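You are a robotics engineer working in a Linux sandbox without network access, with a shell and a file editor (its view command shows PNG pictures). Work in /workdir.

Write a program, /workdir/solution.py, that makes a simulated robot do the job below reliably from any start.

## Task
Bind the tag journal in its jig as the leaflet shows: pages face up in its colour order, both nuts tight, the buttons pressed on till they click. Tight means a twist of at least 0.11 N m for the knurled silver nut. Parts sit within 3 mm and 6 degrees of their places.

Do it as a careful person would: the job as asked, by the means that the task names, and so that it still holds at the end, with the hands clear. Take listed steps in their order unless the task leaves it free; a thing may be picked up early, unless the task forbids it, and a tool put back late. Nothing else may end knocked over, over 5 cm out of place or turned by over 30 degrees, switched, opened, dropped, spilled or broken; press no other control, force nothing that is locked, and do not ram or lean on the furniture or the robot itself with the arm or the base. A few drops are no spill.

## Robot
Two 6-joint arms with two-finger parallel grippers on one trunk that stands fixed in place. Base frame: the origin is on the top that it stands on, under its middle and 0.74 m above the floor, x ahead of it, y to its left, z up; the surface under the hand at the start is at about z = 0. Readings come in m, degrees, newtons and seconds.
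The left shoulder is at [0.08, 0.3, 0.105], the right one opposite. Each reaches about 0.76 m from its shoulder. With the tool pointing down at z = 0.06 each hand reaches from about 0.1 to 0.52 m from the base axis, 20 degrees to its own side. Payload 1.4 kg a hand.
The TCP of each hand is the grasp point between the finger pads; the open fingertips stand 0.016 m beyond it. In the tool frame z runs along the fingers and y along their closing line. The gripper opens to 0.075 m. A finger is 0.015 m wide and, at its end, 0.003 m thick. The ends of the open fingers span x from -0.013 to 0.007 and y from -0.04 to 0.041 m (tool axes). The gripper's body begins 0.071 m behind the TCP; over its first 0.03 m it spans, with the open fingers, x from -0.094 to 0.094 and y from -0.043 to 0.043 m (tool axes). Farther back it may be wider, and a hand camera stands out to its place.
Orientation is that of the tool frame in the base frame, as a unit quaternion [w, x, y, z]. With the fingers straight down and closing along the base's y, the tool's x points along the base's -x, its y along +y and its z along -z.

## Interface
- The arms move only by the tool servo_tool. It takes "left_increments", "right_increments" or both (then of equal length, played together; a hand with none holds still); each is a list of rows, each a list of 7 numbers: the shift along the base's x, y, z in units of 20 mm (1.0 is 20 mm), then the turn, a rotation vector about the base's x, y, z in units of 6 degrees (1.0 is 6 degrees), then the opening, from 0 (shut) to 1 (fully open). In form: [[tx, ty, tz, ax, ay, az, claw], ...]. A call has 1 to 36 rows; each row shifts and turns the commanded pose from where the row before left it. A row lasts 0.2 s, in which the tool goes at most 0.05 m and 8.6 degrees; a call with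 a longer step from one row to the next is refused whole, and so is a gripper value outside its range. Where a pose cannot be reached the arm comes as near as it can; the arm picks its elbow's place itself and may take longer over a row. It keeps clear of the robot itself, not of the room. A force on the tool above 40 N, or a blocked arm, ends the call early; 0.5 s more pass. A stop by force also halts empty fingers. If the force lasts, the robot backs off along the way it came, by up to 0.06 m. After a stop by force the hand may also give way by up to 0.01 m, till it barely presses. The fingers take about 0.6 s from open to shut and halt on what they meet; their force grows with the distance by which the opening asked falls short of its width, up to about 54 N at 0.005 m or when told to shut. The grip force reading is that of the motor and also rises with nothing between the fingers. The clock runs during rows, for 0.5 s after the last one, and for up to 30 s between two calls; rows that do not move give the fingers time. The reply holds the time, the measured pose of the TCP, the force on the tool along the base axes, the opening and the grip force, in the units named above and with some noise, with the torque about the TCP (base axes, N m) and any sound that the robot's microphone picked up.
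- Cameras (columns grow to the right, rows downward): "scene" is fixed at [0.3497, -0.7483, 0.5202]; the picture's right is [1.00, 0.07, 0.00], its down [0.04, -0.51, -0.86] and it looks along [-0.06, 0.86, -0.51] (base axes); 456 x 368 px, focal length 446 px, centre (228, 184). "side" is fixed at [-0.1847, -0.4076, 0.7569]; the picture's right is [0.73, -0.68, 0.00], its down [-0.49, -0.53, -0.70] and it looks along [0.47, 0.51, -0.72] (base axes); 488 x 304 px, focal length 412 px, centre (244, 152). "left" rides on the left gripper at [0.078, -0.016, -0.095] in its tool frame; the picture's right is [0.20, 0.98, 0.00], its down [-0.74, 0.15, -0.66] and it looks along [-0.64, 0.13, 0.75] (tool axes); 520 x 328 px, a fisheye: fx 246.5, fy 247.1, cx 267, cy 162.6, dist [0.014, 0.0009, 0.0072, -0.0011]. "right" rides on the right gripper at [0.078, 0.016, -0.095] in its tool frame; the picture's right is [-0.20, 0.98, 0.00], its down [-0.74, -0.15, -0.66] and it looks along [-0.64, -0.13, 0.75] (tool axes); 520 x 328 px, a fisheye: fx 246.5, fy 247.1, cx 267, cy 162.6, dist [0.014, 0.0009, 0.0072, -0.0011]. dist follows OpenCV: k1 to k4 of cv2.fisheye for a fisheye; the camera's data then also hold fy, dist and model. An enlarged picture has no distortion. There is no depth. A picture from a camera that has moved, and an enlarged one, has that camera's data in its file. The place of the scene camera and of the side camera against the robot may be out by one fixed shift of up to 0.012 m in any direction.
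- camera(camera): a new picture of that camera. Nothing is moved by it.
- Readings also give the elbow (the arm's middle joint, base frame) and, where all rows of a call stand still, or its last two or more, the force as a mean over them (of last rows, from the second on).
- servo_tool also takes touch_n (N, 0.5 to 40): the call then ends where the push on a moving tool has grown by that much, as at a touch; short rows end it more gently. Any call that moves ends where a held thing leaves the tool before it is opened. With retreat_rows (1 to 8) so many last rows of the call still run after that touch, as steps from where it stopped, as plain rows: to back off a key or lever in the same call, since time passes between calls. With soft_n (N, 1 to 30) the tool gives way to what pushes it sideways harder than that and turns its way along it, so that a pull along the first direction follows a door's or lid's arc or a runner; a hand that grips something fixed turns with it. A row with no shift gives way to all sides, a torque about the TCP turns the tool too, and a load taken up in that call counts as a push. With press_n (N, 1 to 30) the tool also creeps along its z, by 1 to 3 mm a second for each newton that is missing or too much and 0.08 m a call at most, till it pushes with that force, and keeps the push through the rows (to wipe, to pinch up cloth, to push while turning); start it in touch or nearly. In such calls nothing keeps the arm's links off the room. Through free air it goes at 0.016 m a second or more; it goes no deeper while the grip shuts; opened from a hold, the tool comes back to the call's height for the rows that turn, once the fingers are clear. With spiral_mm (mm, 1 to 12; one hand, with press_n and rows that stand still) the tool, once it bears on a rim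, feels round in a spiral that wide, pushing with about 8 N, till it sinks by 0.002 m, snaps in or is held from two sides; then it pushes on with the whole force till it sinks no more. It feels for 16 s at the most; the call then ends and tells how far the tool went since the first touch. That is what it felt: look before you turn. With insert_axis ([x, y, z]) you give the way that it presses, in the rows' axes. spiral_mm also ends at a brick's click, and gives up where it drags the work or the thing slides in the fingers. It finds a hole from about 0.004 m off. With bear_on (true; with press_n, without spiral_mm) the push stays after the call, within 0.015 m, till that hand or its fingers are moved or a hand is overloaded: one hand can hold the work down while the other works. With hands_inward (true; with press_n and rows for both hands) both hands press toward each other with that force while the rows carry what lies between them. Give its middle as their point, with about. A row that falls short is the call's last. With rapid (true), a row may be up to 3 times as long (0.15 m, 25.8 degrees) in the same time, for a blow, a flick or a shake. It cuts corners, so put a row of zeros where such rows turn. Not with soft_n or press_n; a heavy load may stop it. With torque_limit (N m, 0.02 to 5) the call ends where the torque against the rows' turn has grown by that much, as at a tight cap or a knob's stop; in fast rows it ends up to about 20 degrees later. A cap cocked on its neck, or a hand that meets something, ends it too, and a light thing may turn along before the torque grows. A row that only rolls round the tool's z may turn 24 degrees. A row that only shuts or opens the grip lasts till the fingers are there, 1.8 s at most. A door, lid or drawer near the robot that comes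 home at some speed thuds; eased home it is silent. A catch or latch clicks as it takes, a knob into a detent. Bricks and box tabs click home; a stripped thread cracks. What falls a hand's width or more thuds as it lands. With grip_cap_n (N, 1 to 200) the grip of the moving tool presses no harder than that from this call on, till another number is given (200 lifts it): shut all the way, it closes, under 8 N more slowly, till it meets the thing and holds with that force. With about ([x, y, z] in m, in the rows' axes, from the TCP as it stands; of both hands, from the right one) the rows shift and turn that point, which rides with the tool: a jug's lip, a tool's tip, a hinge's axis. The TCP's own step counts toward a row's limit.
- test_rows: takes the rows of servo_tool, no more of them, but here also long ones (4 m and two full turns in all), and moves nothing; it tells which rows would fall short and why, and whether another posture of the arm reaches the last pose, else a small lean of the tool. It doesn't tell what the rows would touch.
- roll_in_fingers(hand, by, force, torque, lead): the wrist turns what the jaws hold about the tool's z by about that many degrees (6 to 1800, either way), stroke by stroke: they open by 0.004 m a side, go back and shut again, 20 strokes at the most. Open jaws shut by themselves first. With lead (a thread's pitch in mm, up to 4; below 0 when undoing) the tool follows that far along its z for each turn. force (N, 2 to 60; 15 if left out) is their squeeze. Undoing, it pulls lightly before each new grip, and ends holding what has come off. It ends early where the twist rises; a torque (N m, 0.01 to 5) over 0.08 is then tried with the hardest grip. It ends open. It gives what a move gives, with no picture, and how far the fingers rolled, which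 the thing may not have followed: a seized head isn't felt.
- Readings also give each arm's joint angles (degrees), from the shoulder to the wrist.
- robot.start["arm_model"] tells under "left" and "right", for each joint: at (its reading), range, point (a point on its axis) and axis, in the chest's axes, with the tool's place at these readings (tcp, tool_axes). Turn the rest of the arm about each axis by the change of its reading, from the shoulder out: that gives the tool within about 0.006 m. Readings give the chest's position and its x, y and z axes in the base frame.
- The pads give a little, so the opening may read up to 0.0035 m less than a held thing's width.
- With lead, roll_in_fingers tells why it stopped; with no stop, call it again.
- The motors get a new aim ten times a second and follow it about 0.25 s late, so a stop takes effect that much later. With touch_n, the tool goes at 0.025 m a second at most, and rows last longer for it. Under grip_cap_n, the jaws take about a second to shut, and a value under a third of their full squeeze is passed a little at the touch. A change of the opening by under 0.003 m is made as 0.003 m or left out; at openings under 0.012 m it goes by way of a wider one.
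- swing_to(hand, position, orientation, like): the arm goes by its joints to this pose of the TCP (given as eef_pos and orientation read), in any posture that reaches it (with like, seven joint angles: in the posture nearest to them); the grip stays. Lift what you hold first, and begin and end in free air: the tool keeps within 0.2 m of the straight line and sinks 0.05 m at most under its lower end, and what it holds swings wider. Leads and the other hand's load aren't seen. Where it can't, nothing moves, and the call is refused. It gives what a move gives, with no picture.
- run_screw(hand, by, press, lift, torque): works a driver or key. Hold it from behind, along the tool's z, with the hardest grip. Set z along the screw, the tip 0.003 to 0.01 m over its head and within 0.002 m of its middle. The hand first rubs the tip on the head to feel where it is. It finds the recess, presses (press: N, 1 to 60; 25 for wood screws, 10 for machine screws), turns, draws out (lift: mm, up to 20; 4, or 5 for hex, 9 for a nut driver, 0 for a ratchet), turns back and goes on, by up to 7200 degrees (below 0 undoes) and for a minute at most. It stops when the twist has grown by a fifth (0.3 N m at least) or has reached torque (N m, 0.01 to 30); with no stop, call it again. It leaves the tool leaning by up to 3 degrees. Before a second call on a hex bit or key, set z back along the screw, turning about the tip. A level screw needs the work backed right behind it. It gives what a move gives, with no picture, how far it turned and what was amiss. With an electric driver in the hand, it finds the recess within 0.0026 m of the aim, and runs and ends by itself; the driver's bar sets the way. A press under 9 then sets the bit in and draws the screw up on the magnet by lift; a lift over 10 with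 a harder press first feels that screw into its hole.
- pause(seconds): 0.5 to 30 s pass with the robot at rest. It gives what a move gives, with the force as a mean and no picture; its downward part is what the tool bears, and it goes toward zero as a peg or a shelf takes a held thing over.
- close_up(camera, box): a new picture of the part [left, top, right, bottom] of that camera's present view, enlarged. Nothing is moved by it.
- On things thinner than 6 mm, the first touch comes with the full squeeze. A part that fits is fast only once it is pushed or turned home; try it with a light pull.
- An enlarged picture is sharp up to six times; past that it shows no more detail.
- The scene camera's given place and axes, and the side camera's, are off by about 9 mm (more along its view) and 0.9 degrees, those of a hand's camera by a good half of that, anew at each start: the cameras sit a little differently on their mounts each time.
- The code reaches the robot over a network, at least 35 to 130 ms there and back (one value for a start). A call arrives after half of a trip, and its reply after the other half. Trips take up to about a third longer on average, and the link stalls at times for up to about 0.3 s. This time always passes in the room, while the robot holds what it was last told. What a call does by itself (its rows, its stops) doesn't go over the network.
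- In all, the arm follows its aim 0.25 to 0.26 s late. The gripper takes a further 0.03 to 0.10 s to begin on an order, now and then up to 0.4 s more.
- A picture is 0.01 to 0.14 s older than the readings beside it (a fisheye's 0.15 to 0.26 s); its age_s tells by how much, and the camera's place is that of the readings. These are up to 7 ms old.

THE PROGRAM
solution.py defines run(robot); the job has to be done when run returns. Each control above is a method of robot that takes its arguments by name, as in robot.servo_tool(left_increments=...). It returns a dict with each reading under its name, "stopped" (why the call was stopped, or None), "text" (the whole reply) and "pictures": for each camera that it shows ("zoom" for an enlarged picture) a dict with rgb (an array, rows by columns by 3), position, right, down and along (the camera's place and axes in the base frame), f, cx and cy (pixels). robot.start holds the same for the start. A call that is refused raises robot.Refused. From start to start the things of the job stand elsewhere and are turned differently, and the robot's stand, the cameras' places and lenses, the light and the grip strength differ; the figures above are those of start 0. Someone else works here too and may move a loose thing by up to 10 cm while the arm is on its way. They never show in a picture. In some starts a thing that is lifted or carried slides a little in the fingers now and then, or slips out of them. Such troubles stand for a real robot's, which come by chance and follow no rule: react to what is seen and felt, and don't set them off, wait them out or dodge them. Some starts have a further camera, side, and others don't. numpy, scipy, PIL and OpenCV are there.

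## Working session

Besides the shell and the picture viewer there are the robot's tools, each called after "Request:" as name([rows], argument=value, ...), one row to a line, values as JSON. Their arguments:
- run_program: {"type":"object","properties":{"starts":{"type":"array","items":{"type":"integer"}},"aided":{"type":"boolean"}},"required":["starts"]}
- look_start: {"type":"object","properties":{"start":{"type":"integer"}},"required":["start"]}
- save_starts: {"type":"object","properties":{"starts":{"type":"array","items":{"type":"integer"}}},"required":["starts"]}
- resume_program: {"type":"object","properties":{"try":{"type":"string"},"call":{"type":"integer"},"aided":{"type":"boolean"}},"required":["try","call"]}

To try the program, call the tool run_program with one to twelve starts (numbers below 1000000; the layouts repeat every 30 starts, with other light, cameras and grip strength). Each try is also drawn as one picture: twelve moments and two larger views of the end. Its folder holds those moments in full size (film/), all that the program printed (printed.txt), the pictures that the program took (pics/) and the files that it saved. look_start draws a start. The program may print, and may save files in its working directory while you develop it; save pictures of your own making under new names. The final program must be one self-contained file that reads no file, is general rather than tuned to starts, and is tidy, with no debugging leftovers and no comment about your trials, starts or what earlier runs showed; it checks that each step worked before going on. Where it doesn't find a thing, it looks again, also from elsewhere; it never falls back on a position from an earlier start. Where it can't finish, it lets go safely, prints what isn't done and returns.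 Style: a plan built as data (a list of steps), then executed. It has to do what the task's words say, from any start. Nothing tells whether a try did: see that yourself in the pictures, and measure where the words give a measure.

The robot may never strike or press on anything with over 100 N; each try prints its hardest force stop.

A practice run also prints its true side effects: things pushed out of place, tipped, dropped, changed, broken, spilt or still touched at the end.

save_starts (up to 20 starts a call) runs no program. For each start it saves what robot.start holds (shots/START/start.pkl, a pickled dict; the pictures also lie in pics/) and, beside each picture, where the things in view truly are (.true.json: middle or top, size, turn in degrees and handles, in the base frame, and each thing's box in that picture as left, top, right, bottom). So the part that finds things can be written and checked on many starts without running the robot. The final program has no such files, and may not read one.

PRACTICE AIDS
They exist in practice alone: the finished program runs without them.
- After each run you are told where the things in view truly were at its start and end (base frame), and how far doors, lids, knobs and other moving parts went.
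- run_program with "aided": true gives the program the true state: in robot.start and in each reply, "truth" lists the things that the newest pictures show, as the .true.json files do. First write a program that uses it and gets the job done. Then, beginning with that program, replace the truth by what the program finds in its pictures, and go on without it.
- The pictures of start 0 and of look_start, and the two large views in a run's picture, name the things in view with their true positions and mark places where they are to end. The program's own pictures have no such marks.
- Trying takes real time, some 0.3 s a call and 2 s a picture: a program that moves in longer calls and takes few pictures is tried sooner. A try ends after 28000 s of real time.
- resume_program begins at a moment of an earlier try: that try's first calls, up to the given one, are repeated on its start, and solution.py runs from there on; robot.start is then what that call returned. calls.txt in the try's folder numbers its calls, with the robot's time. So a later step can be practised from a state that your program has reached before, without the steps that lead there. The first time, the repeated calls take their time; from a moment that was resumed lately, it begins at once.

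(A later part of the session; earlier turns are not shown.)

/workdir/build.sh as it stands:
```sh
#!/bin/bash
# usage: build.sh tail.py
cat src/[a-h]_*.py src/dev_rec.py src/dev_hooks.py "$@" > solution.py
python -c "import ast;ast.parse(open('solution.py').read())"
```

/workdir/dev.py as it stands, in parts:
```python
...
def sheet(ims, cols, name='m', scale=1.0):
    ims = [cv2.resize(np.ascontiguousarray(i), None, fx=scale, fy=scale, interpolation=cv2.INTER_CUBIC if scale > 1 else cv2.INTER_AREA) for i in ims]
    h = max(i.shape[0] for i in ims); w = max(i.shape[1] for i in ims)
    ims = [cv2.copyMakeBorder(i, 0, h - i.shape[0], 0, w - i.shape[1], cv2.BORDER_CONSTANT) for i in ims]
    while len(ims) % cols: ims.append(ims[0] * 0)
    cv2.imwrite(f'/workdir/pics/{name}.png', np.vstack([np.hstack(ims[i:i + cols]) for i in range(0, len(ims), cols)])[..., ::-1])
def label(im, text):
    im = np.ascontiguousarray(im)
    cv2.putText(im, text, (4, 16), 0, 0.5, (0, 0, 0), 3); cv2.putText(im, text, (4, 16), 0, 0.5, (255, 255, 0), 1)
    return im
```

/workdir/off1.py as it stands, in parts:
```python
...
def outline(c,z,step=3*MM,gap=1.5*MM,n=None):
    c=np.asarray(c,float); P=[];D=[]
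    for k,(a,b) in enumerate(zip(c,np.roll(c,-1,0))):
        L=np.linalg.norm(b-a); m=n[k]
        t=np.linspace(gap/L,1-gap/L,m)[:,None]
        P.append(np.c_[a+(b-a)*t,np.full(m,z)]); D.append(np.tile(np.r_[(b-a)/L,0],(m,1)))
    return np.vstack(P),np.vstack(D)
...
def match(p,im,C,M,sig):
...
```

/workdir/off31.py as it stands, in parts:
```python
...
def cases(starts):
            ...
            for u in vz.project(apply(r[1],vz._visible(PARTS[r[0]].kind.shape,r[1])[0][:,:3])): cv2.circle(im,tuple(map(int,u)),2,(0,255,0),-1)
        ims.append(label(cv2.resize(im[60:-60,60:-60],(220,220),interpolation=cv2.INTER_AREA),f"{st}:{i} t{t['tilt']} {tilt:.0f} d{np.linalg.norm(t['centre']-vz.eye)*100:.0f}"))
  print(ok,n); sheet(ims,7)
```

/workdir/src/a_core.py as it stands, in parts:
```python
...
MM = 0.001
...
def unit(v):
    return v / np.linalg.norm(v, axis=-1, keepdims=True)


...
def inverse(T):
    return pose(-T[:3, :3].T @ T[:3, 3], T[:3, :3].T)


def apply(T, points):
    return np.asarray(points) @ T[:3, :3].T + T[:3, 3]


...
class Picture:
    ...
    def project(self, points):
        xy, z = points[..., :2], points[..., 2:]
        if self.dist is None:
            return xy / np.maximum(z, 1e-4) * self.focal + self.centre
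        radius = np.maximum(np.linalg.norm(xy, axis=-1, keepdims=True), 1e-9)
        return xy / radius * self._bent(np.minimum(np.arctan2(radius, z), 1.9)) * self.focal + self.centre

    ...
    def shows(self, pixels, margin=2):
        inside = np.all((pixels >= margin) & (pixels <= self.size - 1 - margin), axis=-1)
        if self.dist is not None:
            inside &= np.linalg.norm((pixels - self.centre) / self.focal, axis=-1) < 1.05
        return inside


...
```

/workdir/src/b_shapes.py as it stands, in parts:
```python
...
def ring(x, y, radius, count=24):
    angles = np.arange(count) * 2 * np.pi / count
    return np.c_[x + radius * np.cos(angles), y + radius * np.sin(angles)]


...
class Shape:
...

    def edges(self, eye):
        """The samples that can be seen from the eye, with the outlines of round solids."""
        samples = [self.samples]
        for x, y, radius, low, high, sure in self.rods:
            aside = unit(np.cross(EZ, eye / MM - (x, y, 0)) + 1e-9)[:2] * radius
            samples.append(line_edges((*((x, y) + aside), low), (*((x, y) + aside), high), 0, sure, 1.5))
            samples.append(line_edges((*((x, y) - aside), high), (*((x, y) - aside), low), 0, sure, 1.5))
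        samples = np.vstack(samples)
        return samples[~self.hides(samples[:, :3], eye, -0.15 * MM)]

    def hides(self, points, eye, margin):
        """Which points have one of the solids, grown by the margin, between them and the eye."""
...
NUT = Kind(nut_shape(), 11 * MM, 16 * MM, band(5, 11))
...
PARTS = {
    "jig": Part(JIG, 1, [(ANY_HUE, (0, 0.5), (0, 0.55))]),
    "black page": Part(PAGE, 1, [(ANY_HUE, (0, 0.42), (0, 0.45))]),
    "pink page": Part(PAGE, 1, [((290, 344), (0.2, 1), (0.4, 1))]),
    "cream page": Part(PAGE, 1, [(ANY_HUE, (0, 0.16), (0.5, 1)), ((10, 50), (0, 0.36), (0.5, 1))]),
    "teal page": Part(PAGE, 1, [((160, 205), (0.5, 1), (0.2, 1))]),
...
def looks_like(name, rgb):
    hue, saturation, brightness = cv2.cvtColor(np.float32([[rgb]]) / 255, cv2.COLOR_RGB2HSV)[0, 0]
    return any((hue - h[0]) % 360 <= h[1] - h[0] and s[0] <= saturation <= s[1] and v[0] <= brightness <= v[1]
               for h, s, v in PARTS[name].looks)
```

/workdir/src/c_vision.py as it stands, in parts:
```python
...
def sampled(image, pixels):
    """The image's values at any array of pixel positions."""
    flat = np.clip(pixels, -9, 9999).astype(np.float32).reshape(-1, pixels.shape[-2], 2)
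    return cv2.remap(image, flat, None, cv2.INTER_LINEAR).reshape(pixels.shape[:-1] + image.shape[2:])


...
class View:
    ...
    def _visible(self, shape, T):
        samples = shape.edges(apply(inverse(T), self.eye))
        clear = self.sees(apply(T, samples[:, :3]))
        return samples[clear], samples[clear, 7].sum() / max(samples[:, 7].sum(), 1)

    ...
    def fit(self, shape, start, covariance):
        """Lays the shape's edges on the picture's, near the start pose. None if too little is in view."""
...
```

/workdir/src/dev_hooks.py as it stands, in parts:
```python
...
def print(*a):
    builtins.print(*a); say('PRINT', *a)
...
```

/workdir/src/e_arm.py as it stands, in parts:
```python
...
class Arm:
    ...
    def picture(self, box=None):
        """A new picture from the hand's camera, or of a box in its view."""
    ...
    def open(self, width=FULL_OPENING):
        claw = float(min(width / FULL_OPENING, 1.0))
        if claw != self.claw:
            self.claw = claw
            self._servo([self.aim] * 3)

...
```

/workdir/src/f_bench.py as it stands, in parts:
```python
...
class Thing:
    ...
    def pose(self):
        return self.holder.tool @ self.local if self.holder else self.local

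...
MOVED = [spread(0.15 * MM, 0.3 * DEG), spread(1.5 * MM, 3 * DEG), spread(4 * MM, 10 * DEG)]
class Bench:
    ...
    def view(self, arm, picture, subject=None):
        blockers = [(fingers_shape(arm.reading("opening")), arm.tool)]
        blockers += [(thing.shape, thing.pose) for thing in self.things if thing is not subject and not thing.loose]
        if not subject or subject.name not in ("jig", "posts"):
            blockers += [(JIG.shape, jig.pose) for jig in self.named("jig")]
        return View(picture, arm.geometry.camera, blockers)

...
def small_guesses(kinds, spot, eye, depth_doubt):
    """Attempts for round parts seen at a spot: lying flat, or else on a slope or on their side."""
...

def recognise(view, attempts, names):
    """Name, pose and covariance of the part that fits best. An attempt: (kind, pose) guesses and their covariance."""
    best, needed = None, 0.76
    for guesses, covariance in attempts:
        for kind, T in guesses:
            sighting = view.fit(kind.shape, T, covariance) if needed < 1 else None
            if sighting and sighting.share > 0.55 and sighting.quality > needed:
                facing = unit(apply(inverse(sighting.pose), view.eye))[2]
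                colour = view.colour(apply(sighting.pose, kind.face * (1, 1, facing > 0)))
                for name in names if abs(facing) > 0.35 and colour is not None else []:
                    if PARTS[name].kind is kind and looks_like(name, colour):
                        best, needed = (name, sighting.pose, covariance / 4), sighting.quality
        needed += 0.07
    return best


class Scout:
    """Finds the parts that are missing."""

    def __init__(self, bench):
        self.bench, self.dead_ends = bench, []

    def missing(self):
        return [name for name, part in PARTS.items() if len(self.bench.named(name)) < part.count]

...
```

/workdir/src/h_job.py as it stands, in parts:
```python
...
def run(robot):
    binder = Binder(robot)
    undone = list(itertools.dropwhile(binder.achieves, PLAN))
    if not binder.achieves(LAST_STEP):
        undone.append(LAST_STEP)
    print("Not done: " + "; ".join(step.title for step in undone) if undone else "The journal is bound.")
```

View /workdir/pics/m.png

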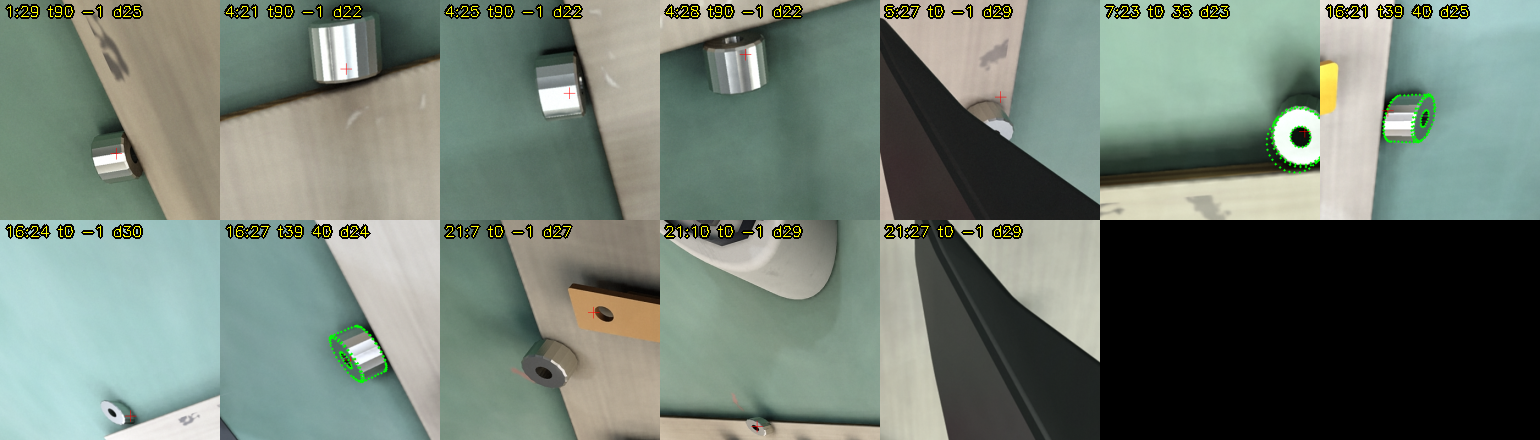

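```bash
cd /workdir && python - <<'EOF'
p='/workdir/src/b_shapes.py'; s=open(p).read()
s=s.replace('''        samples = np.vstack(samples)
        return samples[~self''','''        samples = np.vstack(samples)
        if self.sidelong(eye):
            samples[:, 7] = np.where(np.abs(samples[:, 5]) > 0.5, 2, 0.5)
        return samples[~self''')
s=s.replace('''    def edges(self, eye):''','''    def sidelong(self, eye):
        """Whether this is a round shape that shows the eye little but its side, and so its whole outline."""
        return self.symmetry == 0 and abs(unit(eye)[2]) < 0.45

    def edges(self, eye):''')
open(p,'w').write(s)
p='/workdir/src/f_bench.py'; s=open(p).read()
a=s.index('def recognise'); b=s.index('class Scout')
s=s[:a]+'''def own_colour(view, kind, T):
    """The colour that a part at T shows. From the side only a nut is known, by the gleam of its facets."""
    eye = apply(inverse(T), view.eye)
    if not kind.shape.sidelong(eye):
        return view.colour(apply(T, kind.face * (1, 1, eye[2] > 0)))
    side = np.array([[(x, y, z) for z in (3, 5.5, 8)] for x, y in ring(0, 0, 8, 48) if unit(eye[:2]) @ (x, y) > 3])
    shades = sampled(view.picture.rgb, view.project(apply(T, side * MM))).astype(float)
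    striped = shades.mean(1).std(0).mean() > 20 + 4 * shades.std(1).mean()
    return np.median(shades, axis=(0, 1)) if kind is NUT and striped else None


def recognise(view, attempts, names):
    """Name, pose and covariance of the part that fits best. An attempt: (kind, pose) guesses and their covariance."""
    best, needed = None, 0.76
    for guesses, covariance in attempts:
        for kind, T in guesses:
            sighting = view.fit(kind.shape, T, covariance) if needed < 1 else None
            if sighting and sighting.share > 0.55 and sighting.quality > needed:
                colour = own_colour(view, kind, sighting.pose)
                for name in names:
                    if PARTS[name].kind is kind and colour is not None and looks_like(name, colour):
                        best, needed = (name, sighting.pose, covariance / 4), sighting.quality
        needed += 0.08 if best else 0.04
    return best


'''+s[b:]
open(p,'w').write(s)
s=open('off31.py').read()
s=s.replace("d{np.linalg.norm(t['centre']-vz.eye)*100:.0f}","q{vz.fit(PARTS[r[0]].kind.shape,r[1],MOVED[0]).quality if r else 0:.2f}")
open('off31.py','w').write(s)
EOF
time python off31.py 1 2 4 7 16
```

```text
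17 23
real	0m22.805s
user	0m23.561s
sys	0m0.485s
```

View /workdir/pics/m.png

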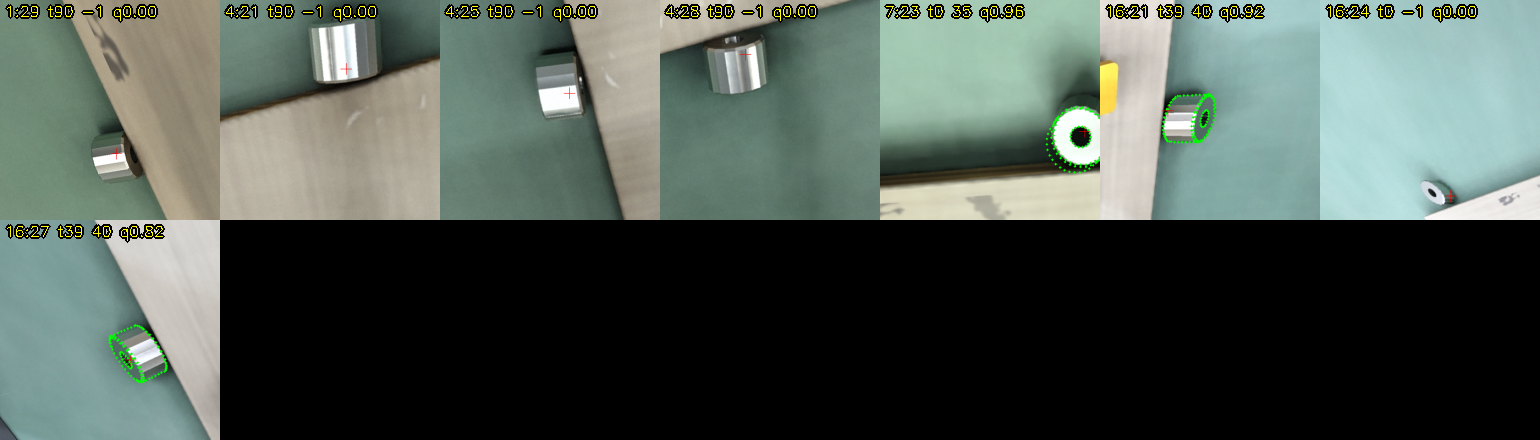

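```bash
cd /workdir && cat > off32.py <<'EOF'
from off31 import *
ims=[]
for st,i,vz,t,spot in cases([1,4,7]):
    if t['tilt']<80 and (st,i)!=(7,23): continue
    A=small_guesses([NUT],spot,vz.eye,.03)
    F=[vz.fit(k.shape,T,c) for g,c in A for k,T in g]; F0=F[0]; F=sorted([f for f in F if f],key=lambda f:-f.quality)[:3]
    if st==7: F[2]=F0
    for f in F:
        im=vz.picture.rgb.copy(); sm=vz._visible(NUT.shape,f.pose)[0]; px=vz.project(apply(f.pose,sm[:,:3])); c=px.mean(0); k=1.3
        im=cv2.warpAffine(im,np.array([[k,0,130-k*c[0]],[0,k,130-k*c[1]]]),(260,260))
        for u in (px-c)*k+130: cv2.circle(im,tuple(map(int,u)),1,(255,0,0),-1)
        ims.append(label(im,f"{st}:{i} {np.degrees(np.arccos(f.pose[2,2])):.0f} q{f.quality:.2f} {own_colour(vz,NUT,f.pose) is not None}"))
sheet(ims,6)
EOF
python off32.py
```

```text
(no output)
```

View /workdir/pics/m.png

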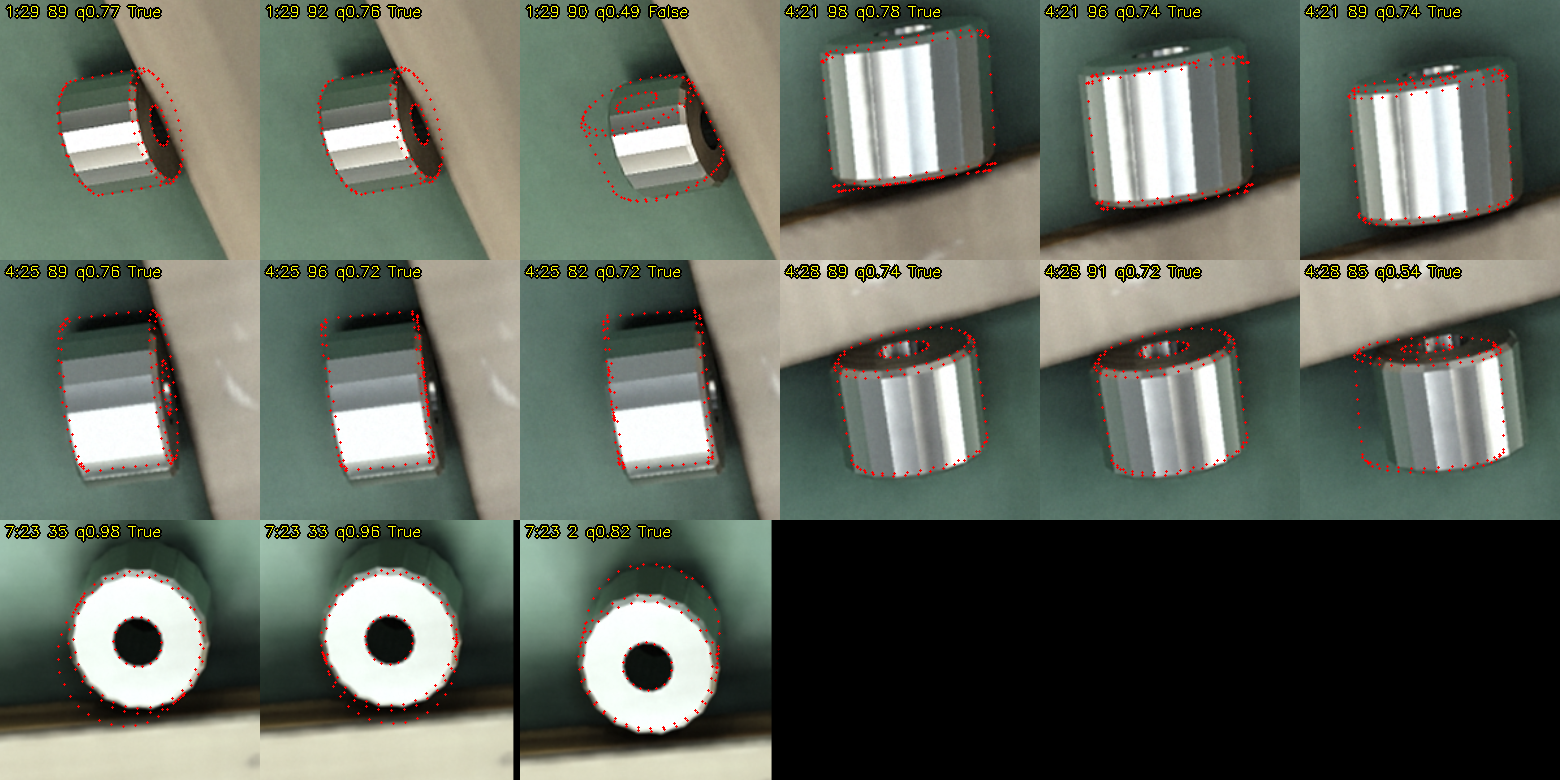

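```bash
cd /workdir && python - <<'EOF'
p='/workdir/src/f_bench.py'; s=open(p).read()
a=s.index('def recognise'); b=s.index('class Scout')
s=s[:a]+'''def recognise(view, attempts, names):
    """Name, pose and covariance of the part that fits best in the first attempt in which one fits.

    An attempt is a list of (kind, pose) guesses and their covariance.
    """
    for guesses, covariance in attempts:
        found = []
        for kind, T in guesses:
            sighting = view.fit(kind.shape, T, covariance)
            if sighting and sighting.share > 0.55:
                needed = 0.68 if kind.shape.sidelong(apply(inverse(sighting.pose), view.eye)) else 0.76
                colour = own_colour(view, kind, sighting.pose) if sighting.quality > needed else None
                found += [(sighting.quality, name, sighting.pose, covariance / 4) for name in names
                          if PARTS[name].kind is kind and colour is not None and looks_like(name, colour)]
        if found:
            return max(found, key=lambda entry: entry[0])[1:]
    return None


'''+s[b:]
open(p,'w').write(s)
EOF
./build.sh; cat > tr.py <<'EOF'
#!/usr/bin/env python
# tr.py RUN[:start] [lo..hi] [-g regex] [-w width]: a run's trace (default: digest)
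import sys,glob,re
a=sys.argv[1:]; r,*s=a[0].split(':'); W=int(a[a.index('-w')+1]) if '-w' in a else 175
for d in sorted(glob.glob(f"runs/{int(r):03d}_start{s[0] if s else '*'}"),key=lambda d:int(d.split('start')[1])):
    try: L=open(d+'/trace.txt').read().split('\n')
    except OSError: print(d,'no trace'); continue
    L=[re.sub(r' +',' ',l).replace('[ ','[') for l in L]
    rng=[t for t in a[1:] if re.fullmatch(r'\d+\.\.\d+',t)]
    if rng or '-g' in a:
        g=a[a.index('-g')+1] if '-g' in a else r'^(?!.* wide )'
        if not s: print('==',d)
        for l in L:
            m=re.match(r'\[(\d+)\]',l)
            if m and (not rng or any(int(t.split('..')[0])<=int(m[1])<=int(t.split('..')[1]) for t in rng)) and re.search(g,l): print(l[:W])
    else:
        c=lambda g:sum(bool(re.search(g,l)) for l in L); steps=[l for l in L if ' STEP ' in l]
        print(f"== {d[5:]} calls {L[-2]} survey {steps[1].split()[0] if len(steps)>1 else '-'} idNone {c('identify None')} miss {c('SINKS.*False')} rests {c('REST')} obsFalse {c('obs .*False')} heard {[re.search('heard: *(.*)',l)[1][:12] for l in L if 'heard' in l]}")
        last=None
        for l in L:
            t=l.split(' ',1)[-1]
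            if ('PRINT' in l or 'Error' in l) and t!=last and 'is bound' not in l: print('   ',l[:W].replace('PRINT ','')); last=t
            m=re.search(r'identify.*T\[(.*)\]',l)
            if m and max(abs(int(v)) for v in m[1].split(','))>25: print('    FALSE?',l[:W])
EOF
chmod +x tr.py
```

```text
(no output)
```

Request:
run_program(starts=[0,1,2], aided=true)

```text
start 0: the program ran to its end; ended at 2029 s after 1085 calls; force stops 0; side effects: none; picture: runs/024_start0/film.png
truly, at the start (base frame, m): black tag page middle [0.243, 0.295, 0.02], turned -90.0 degrees; brown spacer strip middle [0.233, 0.18, 0.019], turned -90.0 degrees; pink tag page middle [0.338, -0.195, 0.02], turned -90.0 degrees; brown spacer strip middle [0.233, 0.124, 0.019], turned -90.0 degrees; cream tag page middle [0.433, 0.145, 0.02], turned -90.0 degrees; brown spacer strip middle [0.233, 0.068, 0.019], turned -90.0 degrees; teal tag page middle [0.338, 0.295, 0.02], turned -90.0 degrees; brown spacer strip middle [0.233, 0.012, 0.019], turned -90.0 degrees; yellow tag page middle [0.338, 0.145, 0.02], turned -90.0 degrees; brown spacer strip middle [0.233, -0.044, 0.019], turned -90.0 degrees; purple tag page middle [0.433, 0.295, 0.02], turned -90.0 degrees; brown spacer strip middle [0.233, -0.1, 0.019], turned -90.0 degrees; red front cover middle [0.433, -0.195, 0.022], turned -90.0 degrees; brass binding bar middle [0.233, -0.18, 0.019], turned -90.0 degrees; knurled silver nut middle [0.11, 0.001, 0.006], turned 85.0 degrees; knurled silver nut middle [0.065, -0.1, 0.006], turned 15.0 degrees
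truly, at the end (base frame, m): black tag page middle [0.35, -0.02, 0.016], turned -90.0 degrees; brown spacer strip middle [0.349, 0.034, 0.017], turned -90.0 degrees; pink tag page middle [0.348, -0.02, 0.021], turned -91.0 degrees; brown spacer strip middle [0.349, 0.033, 0.022], turned -90.0 degrees; cream tag page middle [0.35, -0.02, 0.027], turned -89.0 degrees; brown spacer strip middle [0.349, 0.033, 0.027], turned -90.0 degrees; teal tag page middle [0.349, -0.02, 0.032], turned -90.0 degrees; brown spacer strip middle [0.349, 0.033, 0.033], turned -90.0 degrees; yellow tag page middle [0.349, -0.02, 0.037], turned -90.0 degrees; brown spacer strip middle [0.349, 0.033, 0.038], turned -90.0 degrees; purple tag page middle [0.349, -0.02, 0.043], turned -90.0 degrees; brown spacer strip middle [0.349, 0.033, 0.043], turned -90.0 degrees; red front cover middle [0.348, -0.019, 0.05], turned -90.0 degrees; brass binding bar middle [0.348, 0.035, 0.05], turned -91.0 degrees; knurled silver nut middle [0.331, 0.034, 0.057], turned 71.0 degrees; knurled silver nut middle [0.367, 0.034, 0.057], turned -144.0 degrees
thread the teal page on the posts: the teal page is not seen in its place
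The journal is bound.

start 1: the program ran to its end; ended at 1990 s after 1045 calls; force stops 0; side effects: none; picture: runs/024_start1/film.png
truly, at the start (base frame, m): black tag page middle [0.243, 0.095, 0.02], turned -90.0 degrees; brown spacer strip middle [0.233, -0.02, 0.019], turned -90.0 degrees; pink tag page middle [0.338, -0.395, 0.02], turned -90.0 degrees; brown spacer strip middle [0.233, -0.076, 0.019], turned -90.0 degrees; cream tag page middle [0.433, -0.055, 0.02], turned -90.0 degrees; brown spacer strip middle [0.233, -0.132, 0.019], turned -90.0 degrees; teal tag page middle [0.338, 0.095, 0.02], turned -90.0 degrees; brown spacer strip middle [0.233, -0.188, 0.019], turned -90.0 degrees; yellow tag page middle [0.338, -0.055, 0.02], turned -90.0 degrees; brown spacer strip middle [0.233, -0.244, 0.019], turned -90.0 degrees; purple tag page middle [0.433, 0.095, 0.02], turned -90.0 degrees; brown spacer strip middle [0.233, -0.3, 0.019], turned -90.0 degrees; red front cover middle [0.433, -0.395, 0.022], turned -90.0 degrees; brass binding bar middle [0.233, -0.38, 0.019], turned -90.0 degrees; knurled silver nut middle [0.254, -0.571, 0.015], turned -171.0 degrees; knurled silver nut middle [0.177, -0.56, 0.007], turned -93.0 degrees
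truly, at the end (base frame, m): black tag page middle [0.348, -0.221, 0.016], turned -90.0 degrees; brown spacer strip middle [0.348, -0.168, 0.017], turned -90.0 degrees; pink tag page middle [0.349, -0.22, 0.021], turned -89.0 degrees; brown spacer strip middle [0.348, -0.167, 0.022], turned -89.0 degrees; cream tag page middle [0.349, -0.221, 0.027], turned -90.0 degrees; brown spacer strip middle [0.349, -0.167, 0.027], turned -89.0 degrees; teal tag page middle [0.348, -0.221, 0.032], turned -90.0 degrees; brown spacer strip middle [0.349, -0.168, 0.033], turned -90.0 degrees; yellow tag page middle [0.349, -0.221, 0.037], turned -90.0 degrees; brown spacer strip middle [0.349, -0.168, 0.038], turned -89.0 degrees; purple tag page middle [0.349, -0.221, 0.043], turned -90.0 degrees; brown spacer strip middle [0.348, -0.168, 0.043], turned -89.0 degrees; red front cover middle [0.349, -0.22, 0.05], turned -89.0 degrees; brass binding bar middle [0.348, -0.166, 0.05], turned 90.0 degrees; knurled silver nut middle [0.366, -0.167, 0.057], turned -43.0 degrees; knurled silver nut middle [0.33, -0.167, 0.057], turned 85.0 degrees
thread the teal page on the posts: the teal page is not seen in its place
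thread the red cover on the posts: the red cover sits awkwardly in the fingers
The journal is bound.

start 2: the program ran to its end; ended at 1591 s after 804 calls; force stops 0; side effects: none; picture: runs/024_start2/film.png
truly, at the start (base frame, m): black tag page middle [0.243, 0.245, 0.02], turned -90.0 degrees; brown spacer strip middle [0.233, 0.13, 0.019], turned -90.0 degrees; pink tag page middle [0.338, -0.245, 0.02], turned -90.0 degrees; brown spacer strip middle [0.233, 0.074, 0.019], turned -90.0 degrees; cream tag page middle [0.433, 0.095, 0.02], turned -90.0 degrees; brown spacer strip middle [0.233, 0.018, 0.019], turned -90.0 degrees; teal tag page middle [0.338, 0.245, 0.02], turned -90.0 degrees; brown spacer strip middle [0.233, -0.038, 0.019], turned -90.0 degrees; yellow tag page middle [0.338, 0.095, 0.02], turned -90.0 degrees; brown spacer strip middle [0.233, -0.094, 0.019], turned -90.0 degrees; purple tag page middle [0.433, 0.245, 0.02], turned -90.0 degrees; brown spacer strip middle [0.233, -0.15, 0.019], turned -90.0 degrees; red front cover middle [0.433, -0.245, 0.022], turned -90.0 degrees; brass binding bar middle [0.233, -0.23, 0.019], turned -90.0 degrees; knurled silver nut middle [0.164, -0.076, 0.006], turned -64.0 degrees; knurled silver nut middle [0.132, -0.256, 0.006], turned -108.0 degrees
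truly, at the end (base frame, m): black tag page middle [0.348, -0.07, 0.016], turned -90.0 degrees; brown spacer strip middle [0.349, -0.016, 0.017], turned -90.0 degrees; pink tag page middle [0.347, -0.07, 0.021], turned -91.0 degrees; brown spacer strip middle [0.348, -0.016, 0.022], turned -91.0 degrees; cream tag page middle [0.347, -0.07, 0.027], turned -91.0 degrees; brown spacer strip middle [0.349, -0.016, 0.027], turned -91.0 degrees; teal tag page middle [0.347, -0.069, 0.032], turned -91.0 degrees; brown spacer strip middle [0.349, -0.016, 0.033], turned -91.0 degrees; yellow tag page middle [0.347, -0.07, 0.037], turned -91.0 degrees; brown spacer strip middle [0.348, -0.017, 0.038], turned -91.0 degrees; purple tag page middle [0.346, -0.07, 0.043], turned -92.0 degrees; brown spacer strip middle [0.348, -0.016, 0.043], turned -92.0 degrees; red front cover middle [0.346, -0.069, 0.05], turned -93.0 degrees; brass binding bar middle [0.348, -0.016, 0.05], turned -93.0 degrees; knurled silver nut middle [0.331, -0.016, 0.057], turned -27.0 degrees; knurled silver nut middle [0.132, -0.256, 0.006], turned -108.0 degrees
set on the second nut: the right arm did not get where it was to go
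set on the second nut: the right arm did not get where it was to go
set on the second nut: the right arm did not get where it was to go
set on the second nut: the right arm did not get where it was to go
set on the second nut: the right arm did not get where it was to go
Not done: set on the second nut; tighten the second nut; try the first nut again; press on the teal button; press on the cream button
```

```bash
cd /workdir && ./tr.py 24
```

```text
== 024_start0 calls [1085] cpu 96 survey [80] idNone 20 miss 2 rests 0 obsFalse 24 heard ['snap', 'snap']
    [324] thread the teal page on the posts: the teal page is not seen in its place
== 024_start1 calls [1045] cpu 119 survey [84] idNone 29 miss 0 rests 2 obsFalse 17 heard ['snap', 'snap']
    [301] thread the teal page on the posts: the teal page is not seen in its place
    [521] thread the red cover on the posts: the red cover sits awkwardly in the fingers
== 024_start2 calls [804] cpu 233 survey [87] idNone 34 miss 1 rests 0 obsFalse 5 heard []
    [768] set on the second nut: the right arm did not get where it was to go
    [804] Not done: set on the second nut; tighten the second nut; try the first nut again; press on the teal button; press on the cream button
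```

```bash
cd /workdir && ls -la --time-style=full-iso runs/024_start*/{trace.txt,film.png,calls.txt} runs/023_start0/film.png | awk '{print $7,$9}' && du -sh runs/024_start0 && df -h . | tail -1 && tail -2 runs/024_start0/calls.txt | cut -c1-200; ./tr.py 24:2 755..770 -w 260; ./tr.py 24:0 312..330
```

```text
00:00:00.000000000 runs/023_start0/film.png
00:00:00.000000000 runs/024_start0/calls.txt
00:00:00.000000000 runs/024_start0/film.png
19:50:14.057222227 runs/024_start0/trace.txt
00:00:00.000000000 runs/024_start1/calls.txt
00:00:00.000000000 runs/024_start1/film.png
19:43:14.296712292 runs/024_start1/trace.txt
00:00:00.000000000 runs/024_start2/calls.txt
00:00:00.000000000 runs/024_start2/film.png
19:23:19.803509004 runs/024_start2/trace.txt
162M	runs/024_start0
/dev/vda        252G  2.8G   79G   4% /
1084 2027.9 s servo_tool
1085 2029.3 s servo_tool
[755] identify None [322.8 -214.9 6.5] [0.64, 0.62, 0.5] 
[756] identify None [222.8 -230.9 6.5] [0.63, 0.62, 0.51] 
[757] identify None [220.8 -150.9 6.5] [0.54, 0.47, 0.46] 
[758] identify None [218.8 -38.9 6.5] [0.58, 0.43, 0.39] 
[759] identify None [218.8 -96.9 6.5] [0.7, 0.41, 0.4] 
[760] servo r 13 tool [169.6 -130.5 120.8] lag [-0.4 -0.5 0.7] F [-2 -2 -1] Mz 0.05 op 74.9 0.0
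[762] obs r nut True q94 sh1.00 chi0 [0.0 -0.1 -0.1 0.1 0.1 -0.0] at [132.5 -257.3 2.6] T[-1,2,-2] y-108 t0
[762] identify nut [132.0 -255.9 6.5] [0.95, 0.94] T[-1,2,-2] y-108 t0
[762] WAY nut [132.6 -257.6 8.1] [1.1 -3.2 56.9] right cost 80 z [-0.8 -1.7 -57.0] x [-0.1 1.0] op 24 
[763] servo r 27 tool [151.1 -235.8 114.3] lag [0.0 0.0 0.0] F [1 -1 1] Mz 0.04 op 74.9 0.1 right hand out of reach, approached as far as the arm can: row 16 (row 16: the arm would m
[764] servo r 3 tool [150.8 -235.7 114.3] lag [-0.2 0.1 0.0] F [1 -1 2] Mz 0.03 op 74.9 0.0
[765] servo r 15 tool [150.8 -235.7 114.3] lag [0.0 0.0 0.0] F [1 0 1] Mz 0.04 op 74.9 0.1 right hand out of reach, approached as far as the arm can: row 3 (row 3: the arm would mee
[766] servo r 3 tool [150.8 -235.7 114.2] lag [-0.1 0.0 -0.1] F [1 0 1] Mz 0.04 op 74.9 0.1
[767] servo r 15 tool [150.2 -234.6 113.5] lag [0.0 0.0 0.0] F [2 0 2] Mz 0.04 op 74.9 0.1 right hand out of reach, approached as far as the arm can: row 3 (row 3: the arm would mee
[768] servo r 3 tool [150.1 -234.6 113.5] lag [-0.1 0.0 0.0] F [2 -1 2] Mz 0.02 op 74.9 0.1
[768] PRINT set on the second nut: the right arm did not get where it was to go
[769] servo l 7 tool [269.7 459.6 125.2] lag [0.0 -0.2 0.0] F [0 0 0] Mz -0.01 op 25.9 0.0
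[770] servo r 7 tool [150.0 -234.6 113.4] lag [-0.1 -0.0 -0.1] F [1 -1 1] Mz 0.06 op 74.9 0.0
[770] WAY nut [132.6 -257.6 8.1] [1.1 -3.2 56.9] right cost 80 z [-0.8 -1.7 -57.0] x [-0.1 1.0] op 24 
[312] servo l 3 tool [348.6 33.5 69.4] lag [0.5 0.4 7.4] F [3 -4 14] Mz 0.03 op 55.5 20.7
[313] servo l 19 tool [349.1 33.4 69.8] lag [-0.1 1.3 6.3] F [-4 4 7] Mz 0.02 op 55.5 21.1
[314] servo l 4 tool [348.9 33.9 69.5] lag [0.8 0.8 7.4] F [2 -6 14] Mz 0.02 op 55.5 20.7
[315] servo l 19 tool [349.2 33.7 69.6] lag [-0.3 2.0 6.1] F [1 -3 12] Mz 0.01 op 55.5 21.3
[316] servo l 4 tool [348.9 33.8 69.4] lag [0.8 0.7 7.3] F [2 -4 14] Mz 0.02 op 55.5 21.0
[317] servo l 19 tool [349.2 33.6 69.8] lag [-0.6 2.2 6.3] F [-3 1 7] Mz -0.03 op 55.5 21.1
[318] servo l 8 tool [347.6 35.4 63.1] lag [-0.5 2.4 16.9] F [-2 -4 29] Mz -0.01 op 55.5 21.4
[319] servo l 3 tool [348.9 34.2 49.1] lag [0.7 1.0 2.9] F [-1 -1 8] Mz 0.04 op 66.5 0.0
[320] servo l 7 tool [350.4 33.1 73.5] lag [1.5 -1.2 -0.6] F [-2 1 -2] Mz 0.03 op 66.5 0.1
[321] obs l teal page False q39/37/45 sh0.64 chi16/6 [-1.7 -9.1 12.3 11.9 -7.1 4.2] at [347.1 34.2 29.1] T[3,1,14] y-89 t15
[322] servo l 7 tool [350.9 34.2 99.2] lag [0.6 0.7 0.9] F [-3 2 -2] Mz 0.02 op 66.5 0.1
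[323] obs l teal page False q37/32/45 sh0.59 chi16/17 [-1.5 -7.4 9.1 10.0 -2.4 1.8] at [347.1 34.2 29.1] T[3,1,14] y-89 t15
[324] servo l 7 tool [350.6 35.2 124.1] lag [-0.3 0.8 -0.2] F [-3 2 -2] Mz 0.06 op 66.5 0.1
[324] TROUBLE in _confirm the teal page is not seen in its place
[324] PRINT thread the teal page on the posts: the teal page is not seen in its place
[325] servo l 7 tool [350.3 36.4 123.4] lag [-0.2 1.1 -0.8] F [0 -1 -1] Mz 0.02 op 66.5 0.0
[326] servo r 7 tool [269.9 -459.2 122.2] lag [-0.5 -0.5 -0.4] F [2 -1 1] Mz -0.01 op 66.2 0.0
[327] servo l 32 tool [270.9 460.4 126.7] lag [0.9 0.3 1.6] F [4 2 1] Mz 0.01 op 66.5 0.0
[328] servo r 31 tool [318.9 -48.9 121.0] lag [0.4 -1.6 1.0] F [-4 -4 -2] Mz 0.04 op 66.2 0.0
[329] servo r 3 tool [317.9 -49.7 119.3] lag [-0.9 -1.5 -1.2] F [3 2 1] Mz 0.02 op 75.0 0.0
```

View /workdir/runs/024_start0/film.png

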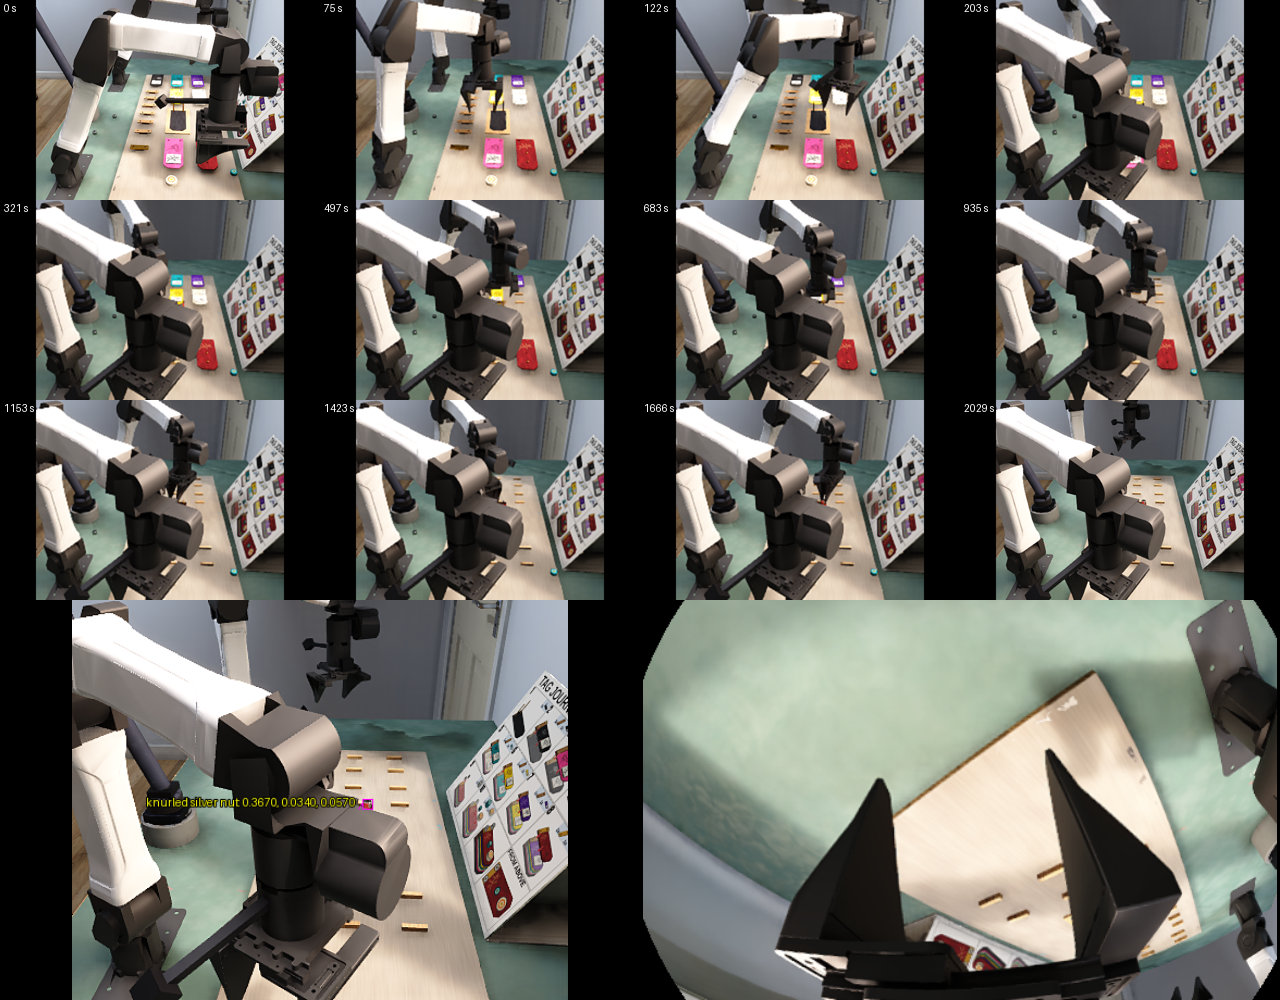

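```bash
cd /workdir && ls && wc -l src/*.py && df -h . | tail -1
```

```text
build.sh
colours.pkl
crop.py
dev.py
fingers.pkl
lib.py
off1.py
off10.py
off11.py
off12.py
off13.py
off2.py
off20.py
off21.py
off3.py
off30.py
off31.py
off32.py
off4.py
off5.py
off6.py
off7.py
off8.py
off9.py
old
pics
runs
shots
show.py
solution.py
src
start0
state.py
tools_truth.py
tr.py
views.pkl
   198 src/a_core.py
   227 src/b_shapes.py
   184 src/c_vision.py
   130 src/d_belief.py
    90 src/dev_hooks.py
    31 src/dev_rec.py
   163 src/e_arm.py
   347 src/f_bench.py
   130 src/g_reach.py
   336 src/h_job.py
     3 src/state.py
  1839 total
/dev/vda        252G  2.8G   79G   4% /
```

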